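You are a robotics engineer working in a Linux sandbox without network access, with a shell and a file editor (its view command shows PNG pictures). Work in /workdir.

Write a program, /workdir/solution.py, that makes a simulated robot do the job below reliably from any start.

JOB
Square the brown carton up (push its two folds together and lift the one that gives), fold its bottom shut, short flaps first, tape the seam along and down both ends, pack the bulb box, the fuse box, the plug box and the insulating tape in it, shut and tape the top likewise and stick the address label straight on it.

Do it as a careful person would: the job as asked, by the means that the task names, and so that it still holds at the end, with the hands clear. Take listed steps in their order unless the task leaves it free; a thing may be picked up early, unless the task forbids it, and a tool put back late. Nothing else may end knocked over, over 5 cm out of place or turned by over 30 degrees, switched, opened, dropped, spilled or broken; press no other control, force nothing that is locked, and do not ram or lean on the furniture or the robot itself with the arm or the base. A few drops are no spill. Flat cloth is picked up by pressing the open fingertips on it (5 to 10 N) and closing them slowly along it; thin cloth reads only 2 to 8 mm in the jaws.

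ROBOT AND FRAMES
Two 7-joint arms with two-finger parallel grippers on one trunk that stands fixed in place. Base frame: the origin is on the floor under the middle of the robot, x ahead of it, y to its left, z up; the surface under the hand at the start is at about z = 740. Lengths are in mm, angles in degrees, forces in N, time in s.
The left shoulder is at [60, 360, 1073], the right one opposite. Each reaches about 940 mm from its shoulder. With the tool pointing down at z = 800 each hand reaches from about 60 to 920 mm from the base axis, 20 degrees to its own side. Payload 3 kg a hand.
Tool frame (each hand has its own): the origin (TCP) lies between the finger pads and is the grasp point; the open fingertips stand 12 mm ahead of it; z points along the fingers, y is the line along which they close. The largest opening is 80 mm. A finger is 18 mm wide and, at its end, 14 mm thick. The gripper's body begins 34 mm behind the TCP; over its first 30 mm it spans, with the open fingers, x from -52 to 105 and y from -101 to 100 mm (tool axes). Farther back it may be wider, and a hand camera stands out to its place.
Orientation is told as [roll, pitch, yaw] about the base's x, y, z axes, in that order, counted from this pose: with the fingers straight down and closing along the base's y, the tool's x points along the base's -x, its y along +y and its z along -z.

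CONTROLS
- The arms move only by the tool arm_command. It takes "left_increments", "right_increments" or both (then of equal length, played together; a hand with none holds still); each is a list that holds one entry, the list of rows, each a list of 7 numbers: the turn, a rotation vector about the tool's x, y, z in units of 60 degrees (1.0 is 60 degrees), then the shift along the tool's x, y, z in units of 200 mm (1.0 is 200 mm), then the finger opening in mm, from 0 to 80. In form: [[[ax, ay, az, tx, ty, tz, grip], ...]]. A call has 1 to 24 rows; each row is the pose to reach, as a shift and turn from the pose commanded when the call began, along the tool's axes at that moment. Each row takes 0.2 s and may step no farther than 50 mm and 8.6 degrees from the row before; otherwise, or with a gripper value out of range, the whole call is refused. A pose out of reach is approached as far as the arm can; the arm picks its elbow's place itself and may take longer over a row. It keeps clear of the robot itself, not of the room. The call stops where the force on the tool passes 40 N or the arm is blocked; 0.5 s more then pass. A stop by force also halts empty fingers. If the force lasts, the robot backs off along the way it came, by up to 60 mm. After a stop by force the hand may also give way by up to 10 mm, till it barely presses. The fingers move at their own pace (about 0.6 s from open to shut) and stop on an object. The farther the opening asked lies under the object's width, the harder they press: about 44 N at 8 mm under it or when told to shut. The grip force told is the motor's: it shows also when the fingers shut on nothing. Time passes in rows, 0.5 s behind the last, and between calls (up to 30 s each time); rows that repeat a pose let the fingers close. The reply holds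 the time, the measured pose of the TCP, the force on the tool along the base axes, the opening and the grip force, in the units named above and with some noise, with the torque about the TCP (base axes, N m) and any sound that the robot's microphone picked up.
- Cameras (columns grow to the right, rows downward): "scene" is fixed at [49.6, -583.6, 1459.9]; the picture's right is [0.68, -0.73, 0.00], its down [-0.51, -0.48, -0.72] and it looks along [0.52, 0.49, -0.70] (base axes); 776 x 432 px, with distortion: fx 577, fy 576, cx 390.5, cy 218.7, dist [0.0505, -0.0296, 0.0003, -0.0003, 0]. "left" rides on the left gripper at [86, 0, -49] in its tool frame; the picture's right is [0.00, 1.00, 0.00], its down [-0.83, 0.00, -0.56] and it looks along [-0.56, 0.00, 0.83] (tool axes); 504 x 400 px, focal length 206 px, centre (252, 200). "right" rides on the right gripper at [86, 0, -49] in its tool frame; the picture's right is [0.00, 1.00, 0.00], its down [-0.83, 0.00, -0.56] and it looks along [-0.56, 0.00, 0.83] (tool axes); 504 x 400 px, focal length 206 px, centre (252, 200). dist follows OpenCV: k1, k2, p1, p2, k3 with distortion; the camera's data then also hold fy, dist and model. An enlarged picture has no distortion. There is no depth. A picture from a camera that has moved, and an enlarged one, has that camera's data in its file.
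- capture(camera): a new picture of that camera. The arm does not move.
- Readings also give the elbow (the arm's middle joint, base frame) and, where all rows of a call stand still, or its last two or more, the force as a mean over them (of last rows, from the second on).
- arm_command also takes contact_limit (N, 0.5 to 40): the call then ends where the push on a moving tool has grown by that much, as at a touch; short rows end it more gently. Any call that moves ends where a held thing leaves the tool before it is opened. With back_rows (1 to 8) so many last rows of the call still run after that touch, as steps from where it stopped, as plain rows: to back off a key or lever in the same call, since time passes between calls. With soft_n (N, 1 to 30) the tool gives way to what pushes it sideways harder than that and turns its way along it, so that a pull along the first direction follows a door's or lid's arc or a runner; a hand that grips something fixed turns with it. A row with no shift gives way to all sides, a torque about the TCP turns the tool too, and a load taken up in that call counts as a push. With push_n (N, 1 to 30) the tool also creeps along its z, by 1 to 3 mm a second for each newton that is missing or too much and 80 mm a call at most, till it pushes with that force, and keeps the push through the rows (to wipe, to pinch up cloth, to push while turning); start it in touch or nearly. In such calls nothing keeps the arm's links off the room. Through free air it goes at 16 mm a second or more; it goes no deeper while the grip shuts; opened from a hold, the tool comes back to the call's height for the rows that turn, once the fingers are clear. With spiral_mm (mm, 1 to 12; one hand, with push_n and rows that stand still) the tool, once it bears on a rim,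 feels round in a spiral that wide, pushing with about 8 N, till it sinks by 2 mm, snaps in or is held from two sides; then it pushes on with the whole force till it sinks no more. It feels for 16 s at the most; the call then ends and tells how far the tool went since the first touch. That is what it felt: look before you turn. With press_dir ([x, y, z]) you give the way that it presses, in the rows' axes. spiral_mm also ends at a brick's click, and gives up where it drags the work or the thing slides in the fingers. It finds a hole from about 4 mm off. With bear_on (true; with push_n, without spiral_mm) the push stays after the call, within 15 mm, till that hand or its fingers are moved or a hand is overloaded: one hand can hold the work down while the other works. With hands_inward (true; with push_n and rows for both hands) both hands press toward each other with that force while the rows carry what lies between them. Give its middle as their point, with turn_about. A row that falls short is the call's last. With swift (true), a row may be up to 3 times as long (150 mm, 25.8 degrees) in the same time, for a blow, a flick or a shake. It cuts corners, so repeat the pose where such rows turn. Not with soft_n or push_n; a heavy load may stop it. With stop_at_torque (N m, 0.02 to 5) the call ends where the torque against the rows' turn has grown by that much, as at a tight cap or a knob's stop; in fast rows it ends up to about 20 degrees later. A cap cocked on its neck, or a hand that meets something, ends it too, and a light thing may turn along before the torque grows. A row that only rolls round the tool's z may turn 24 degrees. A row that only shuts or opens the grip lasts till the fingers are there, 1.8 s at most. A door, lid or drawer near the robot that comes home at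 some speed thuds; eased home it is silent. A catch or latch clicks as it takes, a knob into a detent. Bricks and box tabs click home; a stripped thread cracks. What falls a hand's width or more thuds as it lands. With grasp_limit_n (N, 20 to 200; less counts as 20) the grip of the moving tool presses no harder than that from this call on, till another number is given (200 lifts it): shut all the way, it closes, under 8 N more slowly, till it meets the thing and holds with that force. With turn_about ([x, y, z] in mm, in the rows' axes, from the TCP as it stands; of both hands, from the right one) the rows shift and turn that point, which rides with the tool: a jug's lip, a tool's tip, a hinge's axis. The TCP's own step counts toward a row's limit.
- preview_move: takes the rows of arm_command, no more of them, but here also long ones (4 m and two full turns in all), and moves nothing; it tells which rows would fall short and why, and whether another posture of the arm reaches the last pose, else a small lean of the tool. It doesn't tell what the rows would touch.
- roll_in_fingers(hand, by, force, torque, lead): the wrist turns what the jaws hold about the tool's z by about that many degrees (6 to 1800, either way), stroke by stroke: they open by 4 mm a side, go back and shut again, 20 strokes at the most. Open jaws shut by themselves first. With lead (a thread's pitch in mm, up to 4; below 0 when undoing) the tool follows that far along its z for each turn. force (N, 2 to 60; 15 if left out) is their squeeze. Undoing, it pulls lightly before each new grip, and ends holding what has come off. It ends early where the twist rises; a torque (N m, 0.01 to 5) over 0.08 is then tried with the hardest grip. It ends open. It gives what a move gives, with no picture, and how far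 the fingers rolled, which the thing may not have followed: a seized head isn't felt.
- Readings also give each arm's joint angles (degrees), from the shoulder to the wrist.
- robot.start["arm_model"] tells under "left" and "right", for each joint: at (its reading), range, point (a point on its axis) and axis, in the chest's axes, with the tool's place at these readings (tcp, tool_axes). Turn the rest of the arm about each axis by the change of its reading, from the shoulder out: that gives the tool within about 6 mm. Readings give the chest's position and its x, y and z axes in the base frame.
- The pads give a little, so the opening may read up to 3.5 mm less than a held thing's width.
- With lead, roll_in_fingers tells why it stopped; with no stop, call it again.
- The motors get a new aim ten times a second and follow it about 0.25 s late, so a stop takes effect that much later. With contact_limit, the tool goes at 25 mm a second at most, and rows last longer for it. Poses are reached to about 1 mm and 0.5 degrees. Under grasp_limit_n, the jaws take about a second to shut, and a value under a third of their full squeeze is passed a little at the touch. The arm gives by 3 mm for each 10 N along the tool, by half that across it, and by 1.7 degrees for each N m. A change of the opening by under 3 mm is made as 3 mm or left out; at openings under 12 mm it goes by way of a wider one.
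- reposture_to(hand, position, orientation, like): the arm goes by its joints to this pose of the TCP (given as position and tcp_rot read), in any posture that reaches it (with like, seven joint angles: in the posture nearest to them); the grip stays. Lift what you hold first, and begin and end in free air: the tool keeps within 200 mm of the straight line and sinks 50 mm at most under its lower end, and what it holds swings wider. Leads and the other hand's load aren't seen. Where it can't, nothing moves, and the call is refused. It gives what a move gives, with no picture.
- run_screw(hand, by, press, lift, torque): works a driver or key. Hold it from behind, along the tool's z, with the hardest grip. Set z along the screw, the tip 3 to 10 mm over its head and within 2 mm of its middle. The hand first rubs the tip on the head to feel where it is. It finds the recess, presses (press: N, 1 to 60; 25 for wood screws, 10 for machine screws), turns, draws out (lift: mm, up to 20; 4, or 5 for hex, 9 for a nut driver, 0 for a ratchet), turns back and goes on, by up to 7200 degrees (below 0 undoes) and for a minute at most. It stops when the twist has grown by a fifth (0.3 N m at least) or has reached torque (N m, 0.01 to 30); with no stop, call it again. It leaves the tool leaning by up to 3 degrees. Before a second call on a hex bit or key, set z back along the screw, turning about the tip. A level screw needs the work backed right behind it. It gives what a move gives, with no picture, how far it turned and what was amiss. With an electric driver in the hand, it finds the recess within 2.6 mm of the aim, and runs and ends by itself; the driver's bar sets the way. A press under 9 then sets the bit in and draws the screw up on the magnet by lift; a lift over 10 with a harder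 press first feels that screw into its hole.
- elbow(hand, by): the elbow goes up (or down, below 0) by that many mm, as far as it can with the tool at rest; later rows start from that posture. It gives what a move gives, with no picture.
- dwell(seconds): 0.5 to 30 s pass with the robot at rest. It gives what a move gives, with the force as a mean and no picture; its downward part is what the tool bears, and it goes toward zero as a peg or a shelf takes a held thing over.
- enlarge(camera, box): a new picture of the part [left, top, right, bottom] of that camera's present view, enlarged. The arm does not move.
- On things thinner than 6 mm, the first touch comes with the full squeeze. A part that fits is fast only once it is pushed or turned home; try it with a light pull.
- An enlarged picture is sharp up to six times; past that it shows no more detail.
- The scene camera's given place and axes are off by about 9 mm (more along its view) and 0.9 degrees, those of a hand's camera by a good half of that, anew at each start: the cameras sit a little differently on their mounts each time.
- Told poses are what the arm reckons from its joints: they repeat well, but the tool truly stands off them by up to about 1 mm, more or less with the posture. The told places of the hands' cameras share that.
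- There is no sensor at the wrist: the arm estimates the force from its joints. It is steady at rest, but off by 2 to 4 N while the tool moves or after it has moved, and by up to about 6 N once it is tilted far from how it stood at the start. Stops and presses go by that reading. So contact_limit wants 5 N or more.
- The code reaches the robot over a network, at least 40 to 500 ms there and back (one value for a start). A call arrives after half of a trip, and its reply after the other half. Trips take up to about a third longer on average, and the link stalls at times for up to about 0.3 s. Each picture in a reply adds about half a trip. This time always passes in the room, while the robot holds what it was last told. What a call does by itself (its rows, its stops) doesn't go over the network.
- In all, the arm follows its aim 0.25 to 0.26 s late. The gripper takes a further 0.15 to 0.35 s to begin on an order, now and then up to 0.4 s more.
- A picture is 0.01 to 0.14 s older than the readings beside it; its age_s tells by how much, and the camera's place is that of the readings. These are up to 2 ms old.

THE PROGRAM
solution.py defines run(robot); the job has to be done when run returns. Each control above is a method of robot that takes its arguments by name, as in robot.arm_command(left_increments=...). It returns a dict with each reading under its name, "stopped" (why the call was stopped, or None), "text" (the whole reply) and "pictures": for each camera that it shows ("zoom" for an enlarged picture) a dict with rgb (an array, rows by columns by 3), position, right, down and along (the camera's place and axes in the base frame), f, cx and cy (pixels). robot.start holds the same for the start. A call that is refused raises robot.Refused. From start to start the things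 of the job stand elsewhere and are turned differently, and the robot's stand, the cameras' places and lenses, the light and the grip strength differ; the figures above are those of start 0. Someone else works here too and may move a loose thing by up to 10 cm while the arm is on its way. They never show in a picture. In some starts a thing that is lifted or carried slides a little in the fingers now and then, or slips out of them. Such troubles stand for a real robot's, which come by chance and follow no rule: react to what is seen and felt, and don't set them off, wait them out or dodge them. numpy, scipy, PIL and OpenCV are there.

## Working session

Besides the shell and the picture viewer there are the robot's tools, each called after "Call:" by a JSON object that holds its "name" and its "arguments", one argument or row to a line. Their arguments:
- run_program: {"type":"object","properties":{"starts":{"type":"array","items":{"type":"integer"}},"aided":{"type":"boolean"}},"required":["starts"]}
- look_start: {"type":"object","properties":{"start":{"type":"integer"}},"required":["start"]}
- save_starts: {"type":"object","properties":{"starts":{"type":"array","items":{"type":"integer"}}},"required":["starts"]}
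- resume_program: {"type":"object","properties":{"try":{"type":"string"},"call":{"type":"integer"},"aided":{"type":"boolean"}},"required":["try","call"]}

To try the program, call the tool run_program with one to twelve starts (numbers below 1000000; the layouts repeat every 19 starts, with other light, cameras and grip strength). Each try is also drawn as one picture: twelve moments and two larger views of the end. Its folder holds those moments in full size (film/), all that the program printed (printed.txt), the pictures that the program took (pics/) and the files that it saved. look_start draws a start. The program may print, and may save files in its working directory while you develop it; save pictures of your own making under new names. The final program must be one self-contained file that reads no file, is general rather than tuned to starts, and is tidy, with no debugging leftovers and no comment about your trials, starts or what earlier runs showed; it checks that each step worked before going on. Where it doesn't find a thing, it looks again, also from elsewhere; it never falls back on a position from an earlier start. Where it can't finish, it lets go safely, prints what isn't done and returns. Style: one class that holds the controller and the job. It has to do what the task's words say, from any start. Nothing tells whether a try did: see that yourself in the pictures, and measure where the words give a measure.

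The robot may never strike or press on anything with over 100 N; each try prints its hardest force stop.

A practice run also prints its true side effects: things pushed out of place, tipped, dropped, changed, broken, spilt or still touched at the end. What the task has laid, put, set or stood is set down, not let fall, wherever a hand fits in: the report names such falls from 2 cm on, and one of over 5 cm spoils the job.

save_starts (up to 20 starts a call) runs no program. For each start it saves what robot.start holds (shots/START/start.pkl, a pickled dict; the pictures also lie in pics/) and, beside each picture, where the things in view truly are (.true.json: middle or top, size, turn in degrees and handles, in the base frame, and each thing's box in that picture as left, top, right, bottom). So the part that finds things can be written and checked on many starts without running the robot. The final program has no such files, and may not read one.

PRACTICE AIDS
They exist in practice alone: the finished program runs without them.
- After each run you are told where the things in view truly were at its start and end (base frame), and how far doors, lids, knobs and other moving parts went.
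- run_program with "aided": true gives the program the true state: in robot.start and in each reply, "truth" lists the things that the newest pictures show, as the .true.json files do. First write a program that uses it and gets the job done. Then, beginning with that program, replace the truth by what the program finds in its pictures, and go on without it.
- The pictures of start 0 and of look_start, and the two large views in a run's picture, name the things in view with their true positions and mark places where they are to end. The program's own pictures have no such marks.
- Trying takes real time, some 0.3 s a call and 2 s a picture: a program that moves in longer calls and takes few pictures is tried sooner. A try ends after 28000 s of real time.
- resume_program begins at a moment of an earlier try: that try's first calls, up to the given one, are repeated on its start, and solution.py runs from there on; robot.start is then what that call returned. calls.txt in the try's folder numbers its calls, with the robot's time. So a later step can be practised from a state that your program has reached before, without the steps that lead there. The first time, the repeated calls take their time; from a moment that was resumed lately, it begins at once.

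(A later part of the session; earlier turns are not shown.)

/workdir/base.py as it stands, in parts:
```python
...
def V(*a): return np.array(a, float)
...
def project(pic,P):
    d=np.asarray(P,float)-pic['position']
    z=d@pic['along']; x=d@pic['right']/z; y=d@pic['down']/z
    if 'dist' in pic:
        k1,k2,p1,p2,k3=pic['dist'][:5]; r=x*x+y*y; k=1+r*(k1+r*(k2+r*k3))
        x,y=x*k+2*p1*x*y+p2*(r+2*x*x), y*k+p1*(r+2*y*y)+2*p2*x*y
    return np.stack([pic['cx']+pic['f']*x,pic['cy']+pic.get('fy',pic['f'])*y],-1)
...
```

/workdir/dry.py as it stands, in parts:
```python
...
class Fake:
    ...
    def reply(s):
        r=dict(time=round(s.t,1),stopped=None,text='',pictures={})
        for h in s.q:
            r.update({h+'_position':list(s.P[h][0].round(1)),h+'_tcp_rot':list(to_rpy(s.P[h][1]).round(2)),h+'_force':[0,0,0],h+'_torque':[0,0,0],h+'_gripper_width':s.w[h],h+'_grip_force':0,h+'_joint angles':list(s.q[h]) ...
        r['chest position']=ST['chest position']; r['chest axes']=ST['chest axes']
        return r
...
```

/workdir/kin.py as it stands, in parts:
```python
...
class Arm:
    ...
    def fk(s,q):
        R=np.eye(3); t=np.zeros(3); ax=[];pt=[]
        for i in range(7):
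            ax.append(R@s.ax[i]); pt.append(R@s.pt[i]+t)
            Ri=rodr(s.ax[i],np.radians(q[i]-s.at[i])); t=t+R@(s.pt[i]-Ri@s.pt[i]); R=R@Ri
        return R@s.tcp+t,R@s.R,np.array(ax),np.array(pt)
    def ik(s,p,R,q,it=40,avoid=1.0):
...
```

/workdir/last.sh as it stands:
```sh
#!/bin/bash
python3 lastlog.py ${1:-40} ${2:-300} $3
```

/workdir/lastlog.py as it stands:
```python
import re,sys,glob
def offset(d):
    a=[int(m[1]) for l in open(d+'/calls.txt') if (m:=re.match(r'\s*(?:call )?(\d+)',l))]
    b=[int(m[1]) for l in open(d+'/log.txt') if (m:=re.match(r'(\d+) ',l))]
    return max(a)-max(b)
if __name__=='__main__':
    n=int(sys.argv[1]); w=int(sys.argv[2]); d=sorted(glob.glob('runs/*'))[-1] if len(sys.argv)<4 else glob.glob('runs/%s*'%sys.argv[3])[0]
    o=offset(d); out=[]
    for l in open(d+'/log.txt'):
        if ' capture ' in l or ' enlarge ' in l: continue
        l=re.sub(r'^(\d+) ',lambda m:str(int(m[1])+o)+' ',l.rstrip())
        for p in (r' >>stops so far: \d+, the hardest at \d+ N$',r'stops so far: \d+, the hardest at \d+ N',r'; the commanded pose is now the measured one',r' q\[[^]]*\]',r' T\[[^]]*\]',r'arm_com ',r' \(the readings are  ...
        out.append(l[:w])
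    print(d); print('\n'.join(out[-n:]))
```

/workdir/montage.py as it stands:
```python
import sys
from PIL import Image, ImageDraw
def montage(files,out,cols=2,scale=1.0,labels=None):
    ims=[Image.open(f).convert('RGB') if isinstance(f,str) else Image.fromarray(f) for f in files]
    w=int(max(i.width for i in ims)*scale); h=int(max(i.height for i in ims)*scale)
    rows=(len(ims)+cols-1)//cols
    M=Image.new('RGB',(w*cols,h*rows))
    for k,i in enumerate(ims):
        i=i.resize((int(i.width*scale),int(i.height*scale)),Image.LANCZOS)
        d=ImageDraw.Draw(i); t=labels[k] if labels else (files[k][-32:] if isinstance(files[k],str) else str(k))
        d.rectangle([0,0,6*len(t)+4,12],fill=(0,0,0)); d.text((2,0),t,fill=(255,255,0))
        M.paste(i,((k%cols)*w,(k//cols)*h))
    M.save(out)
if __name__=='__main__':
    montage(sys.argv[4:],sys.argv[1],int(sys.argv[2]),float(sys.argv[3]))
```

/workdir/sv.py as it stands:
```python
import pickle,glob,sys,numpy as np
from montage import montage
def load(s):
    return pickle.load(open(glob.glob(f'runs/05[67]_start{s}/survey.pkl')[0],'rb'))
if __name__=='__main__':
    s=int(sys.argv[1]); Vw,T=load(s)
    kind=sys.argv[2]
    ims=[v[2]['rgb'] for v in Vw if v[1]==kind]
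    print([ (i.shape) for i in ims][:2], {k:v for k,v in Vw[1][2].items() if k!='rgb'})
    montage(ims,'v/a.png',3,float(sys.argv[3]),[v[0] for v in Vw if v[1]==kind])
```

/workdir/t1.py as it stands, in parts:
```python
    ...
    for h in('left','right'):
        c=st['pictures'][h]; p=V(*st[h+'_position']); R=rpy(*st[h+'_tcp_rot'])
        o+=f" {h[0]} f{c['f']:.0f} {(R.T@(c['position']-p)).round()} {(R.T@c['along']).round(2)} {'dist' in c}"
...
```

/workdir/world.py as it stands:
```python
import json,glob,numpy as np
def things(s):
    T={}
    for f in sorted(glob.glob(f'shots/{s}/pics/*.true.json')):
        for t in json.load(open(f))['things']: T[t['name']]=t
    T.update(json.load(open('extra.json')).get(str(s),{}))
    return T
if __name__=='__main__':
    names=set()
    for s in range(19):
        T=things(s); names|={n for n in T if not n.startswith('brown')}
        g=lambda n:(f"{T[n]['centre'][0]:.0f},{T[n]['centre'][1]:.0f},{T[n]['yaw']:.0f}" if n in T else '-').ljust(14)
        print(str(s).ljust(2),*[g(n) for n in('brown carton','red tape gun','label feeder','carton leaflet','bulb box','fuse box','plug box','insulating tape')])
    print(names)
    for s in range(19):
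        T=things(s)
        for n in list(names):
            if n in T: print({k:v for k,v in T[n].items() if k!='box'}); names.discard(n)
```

```bash
cd /workdir && ./last.sh 16 260; cat > t2.py <<'E'
import pickle
from kin import *
rec=pickle.load(open('runs/058_start14/rec.pkl','rb'))
np.set_printoptions(linewidth=200,suppress=True,precision=1)
for paths,q0,q1,ok,dt in rec[:30]:
    o=''
    for h in paths:
        q=V(*q0[h]); A=ARM[h]
        for p,R,g in paths[h]: q,e=A.ik(p,R,q,it=10,avoid=0)
        P,Q,ax,pt=A.fk(q); J=np.vstack([np.cross(ax,P-pt).T/300,ax.T]); n=np.linalg.svd(J)[2][-1]; n*=np.sign(n[2])
        o+=f" |{V(*q1[h]).round().astype(int)} dn {(V(*q1[h])-q)@n:.1f}"
    print(len(paths['left']),ok,round(dt,1),o)
E
python3 t2.py
```

```text
runs/058_start14
55 t177.1   |l [538.3 527.9 1092.2] [-11.1 12.2 47.1] F[-0.6 -0.9 3.2] w80.0 g0 |r [426.4 -317.8 1083.1] [-19.0 31.9 -57.7] F[-1.3 1.2 1.9] w80.0 g0
56 t180.6   |l [401.4 406.1 1123.0] [34.4 -2.5 7.2] F[-3.0 2.3 3.2] w80.0 g0 |r [509.1 -536.9 1185.6] [-32.6 32.5 21.1] F[-0.7 1.9 1.2] w80.0 g0
57 t182.9   |l [400.9 429.0 1150.4] [0.0 -0.1 0.0] F[0.9 0.5 -0.9] w80.0 g0 |r [450.4 -400.8 1100.6] [0.1 -0.2 0.1] F[0.8 -0.4 0.4] w80.0 g0
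# before   []
59 t187.9   |r [442.9 -17.5 771.9] [-0.2 0.0 0.1] F[0.7 0.7 1.3] w80.0 g0
60 t189.8   |r [443.0 -17.4 764.7] [-0.1 -0.1 0.2] F[-1.1 -0.3 9.7] w80.0 g0
61 t191.3   |r [443.1 -17.4 764.6] [-0.1 -0.1 0.2] F[-2.5 -1.1 13.8] w80.0 g0
62 t192.7   |r [443.2 -17.3 764.6] [-0.1 -0.1 0.2] F[-3.5 -1.8 18.7] w80.0 g0
63 t194.2   |r [443.3 -17.3 764.6] [0.0 -0.2 0.1] F[-3.2 0.1 23.1] w80.0 g0
# pressed bb0 bt0 bw178 fb0 ft0 lb0 lt0 lw2 rb-0 rt-0  [('lw', [553.0, -22.0, 748.0]), ('bw', [368.0, -12.0, 751.0])]
65 t197.3   |r [444.2 -72.6 764.6] [0.0 -0.4 0.3] F[-0.5 9.5 25.0] w79.4 g0
# dragged 60 bb0 bt0 bw178 fb0 ft0 lb0 lt0 lw2 rb-0  [('lw', [554.0, -69.0, 748.0]), ('bw', [369.0, -62.0, 751.0])]
67 t200.8   |r [444.1 -134.4 764.7] [0.0 -0.4 29.2] F[-1.2 8.7 21.7] w80.0 g0
# turned 30 bb0 bt0 bw178 fb0 ft0 lb0 lt0 lw2 rb-0 rw2  [('lw', [546.0, -85.0, 748.0]), ('bw', [371.0, -145.0, 751.0])]
69 t204.6   |r [442.3 -137.6 846.6] [-0.1 0.1 29.9] F[-0.8 1.9 0.1] w80.0 g0
# off bb0 bt0 bw178 fb0 ft0 lb0 lt0 lw2 rb-0 rw2  [('lw', [545.0, -87.0, 748.0]), ('bw', [370.0, -148.0, 751.0])]
9 True 3.3  |[-17 -28   3 149 -47  54   3] dn 0.1 |[ 20   0  -4 112 -37 103   2] dn 1.8
11 True 3.8  |[-17 -28   3 149 -47  54   2] dn 0.0 |[ 20   0  -4 112 -37 103   2] dn -0.0
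12 True 4.1  |[  0  -2  -6 110  19 100 -40] dn 0.2 |[ 18 -25 -15 139 -39  96 -43] dn -2.0
15 True 4.6  |[ -6   9 -12 103  22 115  -4] dn 0.2 |[ -6 -29 -21 132  20 104  36] dn 2.0
13 True 3.5  |[ 16 -20  14 128 -27  91  -2] dn 0.5 |[ 13  -9 -24 117  15  85 -53] dn 1.7
13 True 3.5  |[  9 -33 -24 152 -36  38 -40] dn 1.0 |[ -2 -11 -15 113  -4  80  44] dn 1.1
14 True 3.7  |[  6  -8 -34 121  25  85   8] dn 1.9 |[ 11  -2 -14 112  32  89 -17] dn 1.4
11 True 3.1  |[  6  -8 -34 121  24  85   8] dn -0.0 |[ 11  -2 -14 112  32  89 -17] dn 0.1
11 True 3.1  |[  6  -8 -34 121  24  85   8] dn -0.0 |[ 93 -42 -79 114  -5  80  14] dn -0.1
14 True 3.7  |[ 16 -23 -16 125 -23 121   9] dn -2.2 |[ 55 -71 -64 133 -26  97 -25] dn -0.8
10 True 2.9  |[ 30 -19 -27 121   2 104 -50] dn 1.5 |[ 58 -54 -50 143 -27  88   2] dn 0.1
11 True 3.1  |[ 27  -7 -18 108 -20 109 -14] dn 0.8 |[ 49 -17 -29 113 -15 104  73] dn 2.4
8 True 2.4  |[ 18 -13 -33 126   5  74   6] dn -2.8 |[ 52 -52 -51 129 -16  88  21] dn -2.6
11 True 3.1  |[ 32 -31 -22 142   7  74 -11] dn -0.2 |[ 83 -40 -87  93 -18 123   0] dn 0.7
11 True 3.1  |[ 32 -31 -22 142   7  74 -11] dn -0.1 |[ 83 -40 -87  93 -18 123   0] dn -0.0
7 True 2.3  |[ 28 -25 -30 138 -11  64 -39] dn 1.2 |[ 38 -45 -58 136  -8  72  38] dn -0.5
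13 True 3.5  |[ 19  -4  -8 117 -29  83  49] dn 0.4 |[ 72 -55 -60 133 -20 105 -20] dn -1.1
10 True 3.0  |[ 14   4 -13 107 -14 109 -31] dn 0.8 |[ 73 -31 -78 113 -17  80  17] dn -0.4
12 True 3.3  |[ 26  -4   3 113 -20 108  58] dn 0.9 |[ 59 -55 -24 151 -64  78  -6] dn -1.5
13 True 3.5  |[ 12 -10 -16 112 -10  89  28] dn 1.0 |[ 37 -65 -26 156 -31  84  61] dn 0.2
11 True 3.1  |[ 12 -10 -16 112 -10  89  28] dn -0.0 |[ 37 -65 -26 156 -31  84  60] dn -0.1
11 True 3.1  |[ 12 -10 -16 112 -10  89  28] dn -0.1 |[ 61 -79 -37 153 -45 100  77] dn 0.1
11 True 3.1  |[ 14  -4 -16 106   6 115  23] dn 0.1 |[ 88 -78 -46 142 -70  96   2] dn -0.1
13 True 3.5  |[ 15 -27 -31 137  32  62  -9] dn -4.4 |[101 -24 -74 102 -18 119  71] dn 0.3
10 True 2.9  |[ 29  -6 -37 122  27  91 -52] dn 1.0 |[ 93 -65 -71 105 -10 118  34] dn -0.9
10 True 3.1  |[ 24 -16 -11 137   6  45  20] dn 1.0 |[100 -47 -56 133 -49 125  32] dn -1.0
5 True 1.9  |[ 23 -25   0 137 -19  67  17] dn 0.2 |[ 98 -71 -47 145 -45 112  26] dn 0.0
11 True 3.1  |[ 23 -25   0 137 -19  67  17] dn 0.1 |[ 98 -71 -47 145 -45 112  26] dn 0.1
15 True 3.9  |[  8 -23 -50 136  18 100   9] dn -2.2 |[103 -45 -71 117 -20 117  54] dn -0.2
9 True 2.6  |[ 12 -45 -47 136   3  88 -30] dn 0.4 |[ 90 -75 -41 150 -71 144   4] dn -0.0
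```

```bash
cd /workdir
cat > t3.py <<'E'
from sv import *
from base import *
import cv2
D=lambda a:V(np.cos(np.radians(a)),np.sin(np.radians(a)),0)
rng=np.random.default_rng(0)
def rect(c,yaw,hx,hy,z,n=60):
    P=V(*c[:2],z)+rng.uniform(-hx,hx,(n,1))*D(yaw)+rng.uniform(-hy,hy,(n,1))*D(yaw+90); return P
cols=dict(kraft=(200,160,100),wood=(120,50,20),yellow=(230,210,0),red=(255,0,0),blue=(0,0,255),green=(0,200,0),handle=(255,0,255),ring=(255,130,0),white=(0,0,0),hub=(255,150,200))
im=np.full((2,760,760,3),255,'uint8'); S={}
for s in range(19):
    Vw,T=load(s)
    t=T['brown carton']; C={}
    C['kraft']=rect(V(*t['centre'])+75*D(t['yaw']),t['yaw'],170,110,752)
    for k,n in(('yellow','bulb box'),('red','fuse box'),('blue','plug box')): t=T[n]; C[k]=rect(t['centre'],t['yaw'],t['size'][0]/2-5,t['size'][1]/2-5,t['foot_top_z'][1])
    a=rng.uniform(0,360,40); t=T['insulating tape']; C['green']=V(*t['centre'][:2],759)+22*np.array([D(x) for x in a])
    t=T['red tape gun']; c=V(*t['centre']); y=t['yaw']; C['handle']=rect(c-94*D(y)-18*D(y+90),y,45,5,785); r=c+35*D(y)+7*D(y+90); r[2]=795
    C['ring']=r+45*np.array([D(x) for x in a]); C['hub']=r+20*np.array([D(x) for x in a])
    C['wood']=np.vstack([rect(c-94*D(y)-60*D(y+90),y,45,8,740,30),rect(V(*T['label feeder']['centre'])+V(20,-130,0),0,20,20,740,30)])
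    t=T['address label']; C['white']=rect(t['centre'],t['yaw'],33,52,815)
    for h,i in(('right',0),('left',10)):
        pic=Vw[i][2]; f=cv2.GaussianBlur(pic['rgb'].astype('float32'),(0,0),1)+4
        v=f[:270].reshape(-1,3); sat=1-v.min(1)/v.max(1); b=v[(sat<.3)]; b=b[b.sum(1)>np.percentile(b.sum(1),97)]; wb=np.median(b/b[:,1:2],0)
        for k,P in C.items():
            uv=project(pic,P).astype(int); uv=uv[(uv[:,0]>0)&(uv[:,0]<504)&(uv[:,1]>0)&(uv[:,1]<270)]
            for j,w in enumerate((1,wb)):
                c=np.log(f[uv[:,1],uv[:,0]]/w); ch=np.c_[c[:,0]-c[:,1],c[:,2]-c[:,1]]
                if len(ch)>10 and j==0: S.setdefault(k,[]).append([*np.median(ch,0),np.exp(np.median(c.max(1)))])
                for x,y in ch: cv2.circle(im[j],(int(300+x*250),int(260-y*250)),1,cols[k],-1)
for k,v in S.items(): v=np.array(v); print(k,len(v),np.median(v,0).round(2),v.min(0).round(2),v.max(0).round(2))
cv2.imwrite('v/a.png',np.hstack(im)[...,::-1])
E
python3 t3.py
```

```text
kraft 38 [  0.2   -0.39 172.76] [ 0.15 -0.44 87.96] [  0.28  -0.34 217.06]
yellow 38 [ 1.5000e-01 -1.0000e+00  2.0671e+02] [ 9.000e-02 -1.160e+00  1.392e+02] [ 2.0000e-01 -7.5000e-01  2.4758e+02]
red 38 [ 6.7000e-01 -1.6000e-01  1.7959e+02] [  0.39  -0.23 106.9 ] [ 8.8000e-01 -9.0000e-02  2.1783e+02]
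blue 36 [ -0.33   0.32 151.89] [-0.47  0.19 76.14] [-1.9000e-01  4.4000e-01  2.0667e+02]
green 36 [-0.37 -0.59 95.1 ] [-0.67 -0.71 40.56] [ 1.1000e-01 -2.1000e-01  1.9084e+02]
handle 23 [ 8.7000e-01 -1.5000e-01  1.5943e+02] [ 0.64 -0.64 85.04] [ 1.2900e+00 -7.0000e-02  2.3684e+02]
ring 26 [  0.43  -0.8  176.3 ] [  0.36  -0.97 141.61] [  0.62  -0.5  228.93]
hub 22 [ 1.0300e+00 -1.4000e-01  1.8481e+02] [  0.84  -0.24 150.78] [ 1.1500e+00 -8.0000e-02  2.3451e+02]
wood 28 [  0.65  -0.45 102.94] [ 0.11 -0.68 55.82] [ 1.2500e+00 -7.0000e-02  2.2184e+02]
white 25 [ 1.0000e-02 -7.0000e-02  1.9779e+02] [-5.000e-02 -1.400e-01  1.126e+02] [ 5.0000e-02 -1.0000e-02  2.4999e+02]
```

View /workdir/v/a.png

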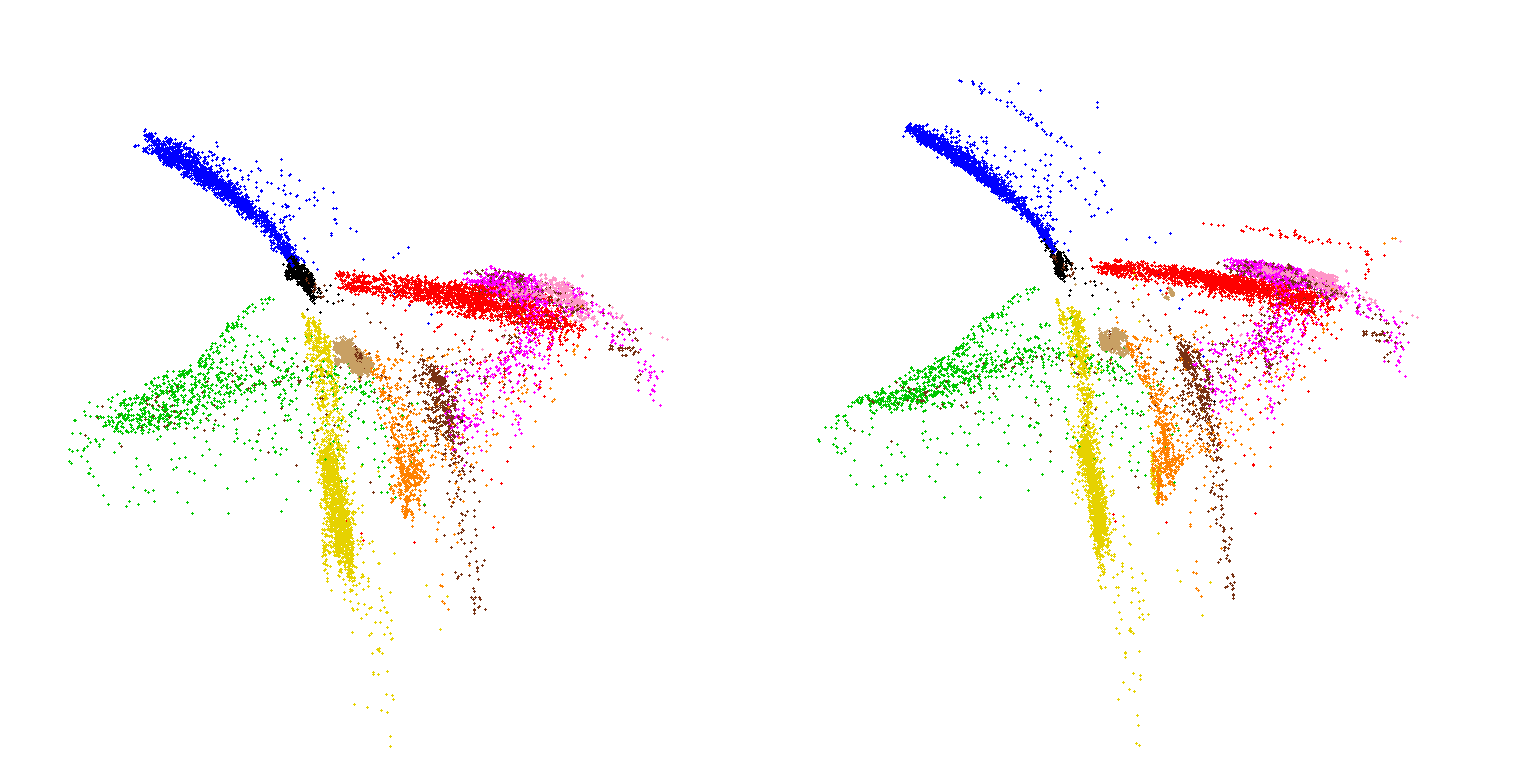

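```bash
mkdir -p /workdir/src && cd /workdir && cat > src/a_head.py <<'E'
"""Erects a flat carton, packs it, tapes it and labels it, with two arms.

Lengths are in mm, angles in degrees.  A pose is (position, axes, finger opening).  A place is
(x, y, yaw) on the table.  A solid is (centre, axes, half sizes, colour, number of sides).
"""
import itertools

import cv2
import numpy as np
from scipy.spatial.transform import Rotation

TABLE = 740.0
UP = np.array([0.0, 0.0, 1.0])
FINGERS_DOWN = np.diag([-1.0, 1.0, -1.0])
HANDS = ('left', 'right')
SIDE = {'left': 1, 'right': -1}

# The hand camera in the tool frame: its place, and its right, down and along as columns.
CAMERA_AT = np.array([86.0, 0.0, -49.0])
CAMERA_AXES = np.array([[0.0, -0.8269, -0.5623], [1.0, 0.0, 0.0], [0.0, -0.5623, 0.8269]])

# Mean and spread of log(red / green) and log(blue / green).
COLOURS = {
    'kraft': (0.21, -0.40, 0.11, 0.14), 'wood': (0.60, -0.60, 0.14, 0.35),
    'white': (0.01, -0.07, 0.08, 0.08), 'slate': (-0.12, 0.10, 0.14, 0.16),
    'yellow': (0.15, -1.05, 0.12, 0.35), 'red': (0.88, -0.15, 0.35, 0.13),
    'blue': (-0.45, 0.40, 0.22, 0.18), 'green': (-0.62, -0.60, 0.30, 0.25),
    'orange': (0.43, -0.85, 0.10, 0.25),
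}

# The carton: inner half sizes, card thickness, half heights of the walls, length of a flap.
HALF_LENGTH, HALF_WIDTH, CARD = 110.0, 75.0, 3.5
LONG_WALL, SHORT_WALL, FLAP = 50.5, 46.5, 75.0

# Size and colour of what is packed.
GOODS = {
    'bulb box': ((85, 40, 40), 'yellow'), 'plug box': ((60, 52, 40), 'blue'),
    'fuse box': ((66, 42, 24), 'red'), 'insulating tape': ((54, 54, 19), 'green'),
}
LABEL_LEVEL = TABLE + 75


def vec(*values):
    return np.array(values, float)


def unit(v):
    return v / np.linalg.norm(v)


def sin(deg):
    return np.sin(np.radians(deg))


def cos(deg):
    return np.cos(np.radians(deg))


def wrap(deg, period=360):
    return (deg + period / 2) % period - period / 2


def heading(deg):
    return vec(cos(deg), sin(deg), 0)


def about(axis, deg):
    return Rotation.from_rotvec(np.radians(deg) * np.asarray(axis, float)).as_matrix()


def yawed(deg):
    return np.array([[cos(deg), -sin(deg), 0], [sin(deg), cos(deg), 0], [0, 0, 1]])


def axes_from(z, y):
    return np.column_stack([np.cross(y, z), y, z])


def angle_between(first, second):
    return np.degrees(np.arccos(np.clip((np.sum(first * second) - 1) / 2, -1, 1)))


def solid(centre, half, axes=np.eye(3), colour=None, sides=4):
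    return vec(*centre), axes, vec(*half), colour, sides


def moved(solids, origin, axes):
    return [(origin + axes @ c, axes @ a, *rest) for c, a, *rest in solids]


def placed(solids, place):
    return moved(solids, vec(place[0], place[1], TABLE), yawed(place[2]))


def stacked(solids):
    return (np.array([s[i] for s in solids]) for i in range(3))


def carton_shape(stance, skew=0.0, flaps=(0, 0, 0, 0)):
    """The carton's panels over the origin.  The flaps (long, short, long, short) are the upper
    ones, as angles from open toward shut.  Its length runs along x unless it stands on end."""
    width = HALF_WIDTH * vec(sin(skew), cos(skew), 0)
    length = vec(HALF_LENGTH, 0, 0)
    corners = [-length - width, length - width, length + width, width - length]
    lower = 90 if stance in ('on end', 'upright') else 0
    panels = []
    for i in range(4):
        start, end = corners[i], corners[(i + 1) % 4]
        along, half = unit(end - start), np.linalg.norm(end - start) / 2
        inward = np.cross(UP, along)
        middle = (start + end) / 2 - inward * CARD / 2
        hinge = SHORT_WALL if i % 2 else LONG_WALL
        panels.append(solid(middle, (half, CARD / 2, hinge), axes_from(UP, inward), 'kraft'))
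        for way, angle in ((1, flaps[i]), (-1, lower)):
            tip = way * UP * cos(angle) + inward * sin(angle)
            panels.append(solid(middle + way * hinge * UP + tip * FLAP / 2, (half - 2, CARD / 2, FLAP / 2),
                                axes_from(tip, np.cross(tip, along)), 'kraft'))
    if stance == 'lying':
        return moved(panels, UP * (width[1] + CARD), about((1, 0, 0), 90))
    if stance == 'on end':
        return moved(panels, UP * (HALF_LENGTH + CARD), about((0, 1, 0), -90))
    return moved(panels, UP * (LONG_WALL + (CARD / 2 if lower else FLAP)), np.eye(3))


def goods_shape(name):
    size, colour = GOODS[name]
    return [solid(UP * size[2] / 2, vec(*size) / 2, colour=colour, sides=24 if 'tape' in name else 4)]


def gun_shape():
    """The tape gun on its side, from the spot where its handle is gripped: handle, roll, hub, nose."""
    return [solid((-43.5, 0, 29), (57.5, 11, 16), colour='red'),
            solid((90, 24.5, 29), (53, 53, 24), colour='orange', sides=24),
            solid((90, 24.5, 29), (37, 37, 27), colour='red', sides=24),
            solid((175, -22, 29), (34, 24, 29))]


def label_shape():
    """The label, its length along x, and the feeder under it."""
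    return [solid((0, 0, LABEL_LEVEL - TABLE), (57, 38, 0.2), colour='white'),
            solid((26, 0, 37), (59, 60, 37))]


def leaflet_shape():
    """The standing leaflet, from the middle of its foot; it leans toward x."""
    lean = about((0, 1, 0), 28)
    return [solid(lean @ vec(1, 0, 150), (1, 210, 150), lean, 'white')]


def prism(sides):
    """Corners, and normals of the side faces, of a prism of half size one."""
    turns = np.arange(sides) * 360 / sides
    radius = 2 ** 0.5 if sides == 4 else 1
    corners = radius * np.column_stack([cos(turns - 180 / sides), sin(turns - 180 / sides)])
    return corners, np.column_stack([cos(turns), sin(turns)])


def ray_depths(eye, points, solids):
    """Where the ray to each point enters each solid, as a share of the way; inf where it misses."""
    centres, axes, halves = stacked(solids)
    halves = halves * np.array([[1, 1, 1] if s[4] == 4 else [0.85, 0.85, 1] for s in solids])
    origin = np.einsum('sji,sj->si', axes, eye - centres)
    way = np.einsum('sji,nj->nsi', axes, points - eye) + 1e-9
    one, two = (-halves - origin) / way, (halves - origin) / way
    enter, leave = np.minimum(one, two).max(-1), np.maximum(one, two).min(-1)
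    return np.where((enter < leave) & (leave > 0), enter, np.inf)


def gaps(points, solids):
    """Distance of each point from the nearest solid."""
    least = np.full(points.shape[:-1], np.inf)
    for centre, axes, half, _, sides in solids:
        local = (points - centre) @ axes
        out = np.abs(local) - half
        if sides > 4:
            out = np.stack([np.hypot(local[..., 0], local[..., 1]) - half[0], out[..., 2]], -1)
        outside = np.maximum(out, 0)
        least = np.minimum(least, np.sqrt((outside * outside).sum(-1)) + np.minimum(out.max(-1), 0))
    return least


class Packer:
    """The controller of both arms and their cameras, and the job."""

E
cat > src/c_vision.py <<'E'
    # ------------------------------------------------------------------ seeing

    def view_from(self, hand, picture, readings):
        """A picture with what the search needs: smoothed pixels, chroma and the hand's own fingers."""
        rgb = cv2.GaussianBlur(picture['rgb'].astype(np.float32), (0, 0), 0.8)
        logs = np.log(cv2.GaussianBlur(rgb, (0, 0), 0.8) + 4)
        position, axes = self.pose_in(readings, hand)
        half = readings[hand + '_gripper_width'] / 2
        fingers = [solid((0, k * (half + 14), -14), (13, 18, 29)) for k in (-1, 1)]
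        fingers.append(solid((0, 0, -60), (26, 110, 30)))
        return {'hand': hand, 'rgb': rgb, 'chroma': logs[..., [0, 2]] - logs[..., [1]], 'likeness': {},
                'position': vec(*picture['position']), 'f': picture['f'],
                'axes': np.column_stack([picture['right'], picture['down'], picture['along']]),
                'centre': vec(picture['cx'], picture['cy']) - 0.5, 'fingers': moved(fingers, position, axes)}

    def camera(self, view, mounts=None):
        """The camera's place and axes, corrected for how it sits on its mount."""
        mount = (mounts or self.mounts)[view['hand']]
        return (view['position'] + view['axes'] @ mount[:3],
                view['axes'] @ Rotation.from_rotvec(np.radians(mount[3:])).as_matrix())

    def project(self, view, points, mounts=None):
        eye, axes = self.camera(view, mounts)
        local = (points - eye) @ axes
        depth = local[..., 2:]
        return view['centre'] + view['f'] * local[..., :2] / np.where(depth > 20, depth, 1e-3)

    @staticmethod
    def sample(image, pixels, outside=0.0):
        flat = np.clip(pixels, -1e4, 1e4).reshape(-1, pixels.shape[-2], 2).astype(np.float32)
        parts = [cv2.remap(image, flat[i:i + 30000], None, cv2.INTER_LINEAR, borderValue=(outside,) * 3)
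                 for i in range(0, len(flat), 30000)]
        return np.concatenate(parts).reshape(pixels.shape[:-1] + image.shape[2:])

    def likeness(self, view, colour):
        """How much each pixel looks like the colour, from 0 to 1; nan where the fingers hide it."""
        if colour not in view['likeness']:
            red, blue, red_spread, blue_spread = COLOURS[colour]
            off = ((view['chroma'] - (red, blue)) / (red_spread, blue_spread)) ** 2
            like = np.exp(-0.25 * off.sum(-1) ** 2 / 2).astype(np.float32)
            if colour == 'white':
                level = view['rgb'].mean(-1)
                like *= np.clip(level / np.percentile(level, 97) * 3 - 1, 0, 1)
            for centre, axes, half, _, _ in view['fingers'][:2]:
                corners = centre + np.array(list(itertools.product((-1, 1), repeat=3))) * half @ axes.T
                hull = cv2.convexHull(np.clip(self.project(view, corners), -1e4, 1e4).astype(np.int32))
                cv2.fillConvexPoly(like, hull, float('nan'))
            view['likeness'][colour] = like
        return view['likeness'][colour]

    def colour_score(self, views, spots, places):
        """For each place, how well the spots (colour, weight, points of a shape) match the views."""
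        places = np.asarray(places, float)
        c, s = cos(places[:, 2:]), sin(places[:, 2:])
        score = np.zeros(len(places))
        for colour, weight, points in spots:
            x, y, z = points.T
            world = np.stack([places[:, :1] + c * x - s * y, places[:, 1:2] + s * x + c * y, TABLE + z + 0 * c], -1)
            seen = np.concatenate([self.sample(self.likeness(view, colour), self.project(view, world), np.nan)
                                   for view in views], 1)
            score += weight * np.nansum(seen, 1) / (np.isfinite(seen).sum(1) + 0.15 * len(points))
        return score

    @staticmethod
    def spots_of(shape):
        """Points on a shape that show its colours, and points around it that must not."""
        rng, spots = np.random.default_rng(0), []
        colours = sorted({s[3] for s in shape if s[3]})
        for colour in colours:
            parts = [s for s in shape if s[3] == colour]
            points = []
            for centre, axes, half, _, sides in parts:
                local = rng.uniform(-1, 1, (max(60 // len(parts), 10), 3))
                rim = np.abs(local[:, :2]).max(1) if sides == 4 else np.linalg.norm(local[:, :2], axis=1)
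                if half.min() > 5:
                    local[:, :2] *= 0.85 / rim[:, None]
                    local[:, 2] = 1
                else:
                    local = np.sign(local) * np.abs(local) ** 0.4 * 0.93
                points.append(centre + local * half @ axes.T)
            spots.append((colour, 1 / len(colours), np.vstack(points)))
        if len(colours) == 1 and len(shape) < 3:
            centre, axes, half, _, sides = shape[0]
            turns = np.arange(0, 360, 12.0)
            ring = np.column_stack([cos(turns), sin(turns), 0 * turns])
            ring /= np.abs(ring).max(1, keepdims=True) if sides == 4 else 1
            order = (1, 2, 0) if half.argmin() == 0 else (0, 1, 2)
            spots.append((colours[0], -0.6, centre + ring * (half[list(order)] + 14) @ axes[:, order].T))
        return spots

    def search(self, views, shape, middle, reach, turn, step, count=3):
        """The few best places of a shape by its colours, within reach and turn of a place."""
        spots = self.spots_of(shape)
        radius = max(np.linalg.norm(points[:, :2], axis=1).max() for _, _, points in spots)
        steps = vec(step, step, min(np.degrees(step / radius), 30))

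        def grid(centre, spans, pitch):
            lines = [c + p * np.arange(-(span // p), span // p + 1) for c, span, p in zip(centre, spans, pitch)]
            return np.array(list(itertools.product(*lines)))

        places = grid(middle, (*np.broadcast_to(reach, 2), turn), steps)
        scores = np.concatenate([self.colour_score(views, spots, places[i:i + 5000])
                                 for i in range(0, len(places), 5000)])
        found = []
        for _ in range(count):
            best = places[scores.argmax()]
            near = grid(best, steps * (1, 1, turn > 0), steps / 3.01)
            fine = self.colour_score(views, spots, near)
            found.append((fine.max(), near[fine.argmax()]))
            scores[(np.abs(places - best) < 2.5 * steps).all(1)] = -1
        return [(score, place) for score, place in found if score > 0.6 * max(s for s, _ in found)]

    def outline(self, view, solids, others, mounts=None):
        """Points on the visible outlines of the coloured solids: owner, own coordinates, image normal."""
        eye, camera_axes = self.camera(view, mounts)
        owners, spots, tangents = [], [], []
        for index, (centre, axes, half, colour, sides) in enumerate(solids):
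            if colour is None:
                continue
            seen_from = (eye - centre) @ axes / half
            corners, normals = prism(sides)
            front = normals @ seen_from[:2] > 1
            edges = [((*corners[i], -1), (*corners[i], 1)) for i in range(sides) if front[i] != front[i - 1]]
            edges += [((*corners[i], z), (*corners[(i + 1) % sides], z))
                      for z in (-1, 1) for i in range(sides) if front[i] != (z * seen_from[2] > 1)]
            scale = view['f'] / max(np.linalg.norm(eye - centre), 100)
            for start, end in np.array(edges).reshape(-1, 2, 3):
                tangent = axes @ ((end - start) * half)
                length = np.linalg.norm(tangent)
                number = min(int(length * scale / 6 + 0.7), 40) if length > 5 else 0
                for share in (np.arange(number) + 0.5) / max(number, 1):
                    owners.append(index)
                    spots.append(start + share * (end - start))
                    tangents.append(tangent)
        owners, spots = np.array(owners, int), np.array(spots).reshape(-1, 3)
        points = self.on_solids(solids, owners, spots)
        outward = np.cross(points - eye, np.array(tangents).reshape(-1, 3))
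        inward = np.array([solids[i][0] for i in owners]).reshape(-1, 3) - points
        outward *= -np.sign((outward * inward).sum(1, keepdims=True)) / np.linalg.norm(outward, axis=1, keepdims=True)
        distance = np.linalg.norm(points - eye, axis=1, keepdims=True)
        beside = points + outward * np.maximum(distance * 2.5 / view['f'], 2.5)
        free = ray_depths(eye, beside, solids).min(1) > 1 + 8 / distance[:, 0]
        free &= ray_depths(eye, points, list(others) + view['fingers']).min(1) > 1
        free &= (ray_depths(eye, points, solids) > 1 - 2 / distance).all(1)
        pixels = self.project(view, points, mounts)
        free &= ((pixels > 4) & (pixels < vec(*view['rgb'].shape[1::-1]) - 5)).all(1)
        normals = (outward @ camera_axes)[free, :2]
        return owners[free], spots[free], normals / np.linalg.norm(normals, axis=1, keepdims=True)

    @staticmethod
    def on_solids(solids, owners, spots):
        centres, axes, halves = stacked(solids)
        return centres[owners] + np.einsum('nij,nj->ni', axes[owners], spots * halves[owners])

    def edge_peaks(self, view, pixels, normals, colours, reach):
        """Offsets along the normals, and strengths, of the picture's edges near outline points."""
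        offsets = np.arange(-reach - 2, reach + 3.0)
        line = pixels[:, None] + normals[:, None] * offsets[:, None]
        across = (normals @ ((0, 1), (-1, 0)))[:, None]
        profile = sum(self.sample(view['rgb'], line + k * across, np.nan) for k in (-2, 0, 2)) / 3
        slope = np.nan_to_num(np.linalg.norm(profile[:, 2:] - profile[:, :-2], axis=-1))
        before, here, after = slope[:, :-2], slope[:, 1:-1], slope[:, 2:]
        peak = (here > before) & (here >= after)
        where = offsets[2:-2] + 0.5 * (before - after) / np.where(peak, before - 2 * here + after, -1) * peak
        contrast = (here / (np.nan_to_num(profile[:, 2:-2].mean(-1)) + 25)) ** 2
        inside = np.zeros(here.shape)
        for colour in set(colours):
            mine = colours == colour
            inside[mine] = self.sample(self.likeness(view, colour), line[mine, 2:-2] - 4 * normals[mine, None])
        return where, peak * contrast / (contrast + 0.012) * (0.3 + 0.7 * np.nan_to_num(inside))

    def fit(self, views, build, start, spread, others=(), reaches=(12, 6, 3)):
        """Adjusts the parameters of build(parameters) -> (solids, mounts) until its outlines lie on edges.
        Returns them, and for each solid how many outline points are visible and how many lie on an edge."""
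        start, spread = np.array(start, float), np.array(spread, float)
        now = start.copy()
        for reach in reaches:
            solids, mounts = build(now)
            nudged = [build(now + 0.05 * step) for step in np.eye(len(now))]
            rows = []
            for view in views:
                owners, spots, normals = self.outline(view, solids, others, mounts)
                if len(owners):
                    pixels = self.project(view, self.on_solids(solids, owners, spots), mounts)
                    shifts = [self.project(view, self.on_solids(s, owners, spots), m) - pixels for s, m in nudged]
                    colours = np.array([solids[i][3] for i in owners])
                    rows.append((owners, np.einsum('kni,ni->nk', np.array(shifts) / 0.05, normals),
                                 *self.edge_peaks(view, pixels, normals, colours, reach)))
            if not rows:
                return now, np.zeros(len(solids)), np.zeros(len(solids))
            owners, slopes, where, strength = (np.concatenate(part) for part in zip(*rows))
            change = np.zeros(len(now))
            for width in np.geomspace(reach / 2, reach / 4, 8):
                miss = where - (slopes @ change)[:, None]
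                pull = strength * np.exp(-0.5 * (miss / width) ** 2)
                pull /= pull.sum(1, keepdims=True) + 0.15
                weight = 0.25 / width ** 2
                normal = weight * slopes.T @ (slopes * pull.sum(1, keepdims=True)) + np.diag(spread ** -2)
                change = np.linalg.solve(normal, weight * slopes.T @ (pull * where).sum(1)
                                         + (start - now) / spread ** 2)
            now += change
        on_edge = (np.minimum(strength / 0.25, 1) * (np.abs(where - (slopes @ change)[:, None]) < 1.5)).max(1)
        return now, np.bincount(owners, minlength=len(solids)), np.bincount(owners, on_edge, len(solids))

    def locate(self, views, shape, middle, reach, turn, step, others=()):
        """The place of a rigid shape, or None if the views don't show it."""
        best = (0.0, None)
        for _, place in self.search(views, shape, middle, reach, turn, step):
            place, seen, good = self.fit(views, lambda p: (placed(shape, p), None), place,
                                         (step, step, 15 if turn else 1e-3), others)
            colour = self.colour_score(views, self.spots_of(shape), [place])[0]
            support = good.sum() / (seen.sum() + 5)
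            if colour > 0.2 and support > 0.3 and colour * support > best[0]:
                best = (colour * support, place)
        self.quality = best[0]
        return best[1]

E
cat > vt.py <<'E'
"""offline vision test bench"""
import pickle,glob,sys,time,json
src=open('src/a_head.py').read()+open('src/c_vision.py').read()+'''
    @staticmethod
    def pose_in(r,h): return vec(*r[h+'_position']),Rotation.from_euler('xyz',r[h+'_tcp_rot'],degrees=True).as_matrix()@FINGERS_DOWN
'''
exec(src)
from sv import load
from montage import montage
def new():
    P=Packer.__new__(Packer); P.mounts={h:np.zeros(6) for h in HANDS}; return P
def overlay(P,view,solids,others=(),scale=2,crop=True):
    im=(255*(np.clip(view['rgb'],0,255)/255)**.75).astype('uint8'); im=cv2.resize(im,None,fx=scale,fy=scale,interpolation=cv2.INTER_CUBIC)
    o,s,n=P.outline(view,solids,others); px=(P.project(view,P.on_solids(solids,o,s))+.5)*scale-.5
    for u in px: cv2.circle(im,(int(u[0]*8),int(u[1]*8)),6,(0,255,255),-1,cv2.LINE_AA,3)
    if crop and len(px):
        a=np.maximum(px.min(0)-30,0).astype(int); b=(px.max(0)+30).astype(int); im=im[a[1]:b[1],a[0]:b[0]]
    return np.ascontiguousarray(im)
def true_places(T):
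    t=T['brown carton']; c=vec(*t['centre'])+75*heading(t['yaw']); o={'carton':vec(c[0],c[1],t['yaw'])}
    for n in GOODS: o[n]=vec(*T[n]['centre'][:2],T[n]['yaw'])
    t=T['red tape gun']; c=vec(*t['centre'])-55*heading(t['yaw'])-18*heading(t['yaw']+90); o['gun']=vec(c[0],c[1],t['yaw'])
    t=T['address label']; o['label']=vec(*t['centre'][:2],t['yaw']+90)
    if 'carton leaflet' in T:
        t=T['carton leaflet']; c=vec(*t['centre'])-96*heading(t['yaw']+90); o['leaflet']=vec(c[0],c[1],t['yaw']+90)
    return o
SH={'carton':carton_shape('lying',88),'gun':gun_shape(),'label':label_shape(),'leaflet':leaflet_shape(),**{n:goods_shape(n) for n in GOODS}}
np.set_printoptions(linewidth=200,suppress=True,precision=1)
E
cat > t4.py <<'E'
from vt import *
s=int(sys.argv[1]); Vw,T=load(s); P=new(); tp=true_places(T)
views=[P.view_from(h,p,r) for h,k,p,r in Vw]
names=list(tp)
def build(x): return sum([placed(SH[n],tp[n]) for n in names],[]),{'left':x[:6],'right':x[6:]}
t=time.time(); x,seen,good=P.fit(views,build,np.zeros(12),[3,3,3,.4,.4,.4]*2,reaches=(12,8,5,3)); print(time.time()-t,x,(good/(seen+1e-9)).round(2))
P.mounts=build(x)[1]
montage([overlay(P,views[i],build(x)[0],crop=False,scale=1.5) for i in (1,9,11,17)],'v/a.png',2,1)
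E
python3 t4.py 1
```

```text
Traceback (most recent call last):
  File "/workdir/t4.py", line 3, in <module>
    views=[P.view_from(h,p,r) for h,k,p,r in Vw]
           ~~~~~~~~~~~^^^^^^^
  File "<string>", line 191, in view_from
  File "<string>", line 404, in pose_in
KeyError: 'right_position'
```

View /workdir/v/a.png

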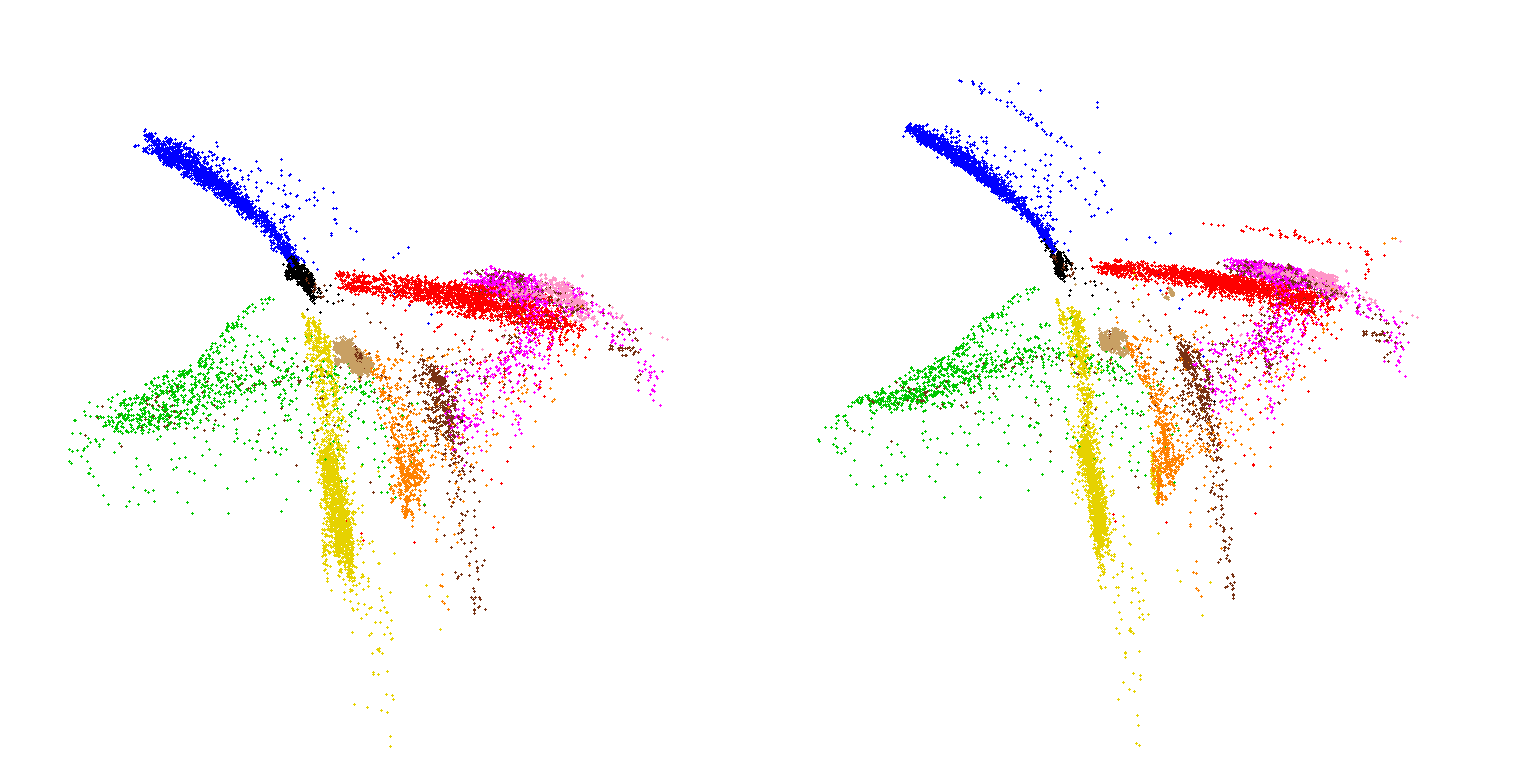

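```bash
cd /workdir && python3 - <<'E'
s=open('src/c_vision.py').read()
s=s.replace("def view_from(self, hand, picture, readings):","@staticmethod\n    def view_from(hand, picture, opening):")
s=s.replace("""        position, axes = self.pose_in(readings, hand)
        half = readings[hand + '_gripper_width'] / 2
        fingers = [solid((0, k * (half + 14), -14), (13, 18, 29)) for k in (-1, 1)]
""","""        eye = vec(*picture['position'])
        axes = np.column_stack([picture['right'], picture['down'], picture['along']])
        tool = axes @ CAMERA_AXES.T
        fingers = [solid((0, k * (opening / 2 + 14), -14), (13, 18, 29)) for k in (-1, 1)]
""")
s=s.replace("""                'position': vec(*picture['position']), 'f': picture['f'],
                'axes': np.column_stack([picture['right'], picture['down'], picture['along']]),
                'centre': vec(picture['cx'], picture['cy']) - 0.5, 'fingers': moved(fingers, position, axes)}""",
"""                'position': eye, 'axes': axes, 'f': picture['f'], 'centre': vec(picture['cx'], picture['cy']) - 0.5,
                'fingers': moved(fingers, eye - tool @ CAMERA_AT, tool)}""")
open('src/c_vision.py','w').write(s)
E
sed -i 's/P.view_from(h,p,r)/P.view_from(h,p,80)/' t4.py; python3 t4.py 1
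```

```text
1.215686321258545 [ 0.5  1.3 -0.3 -0.   0.2  0.1 -4.  -1.1  1.3  0.6 -0.3 -0.3] [1.  0.8 1.  1.  0.6 0.9 0.9 0.8 1.  1.  0.6 0.7 0.9 0.9 0.7 0.9 0.4 0.5 0.6 0.  1.  0.  1. ]
```

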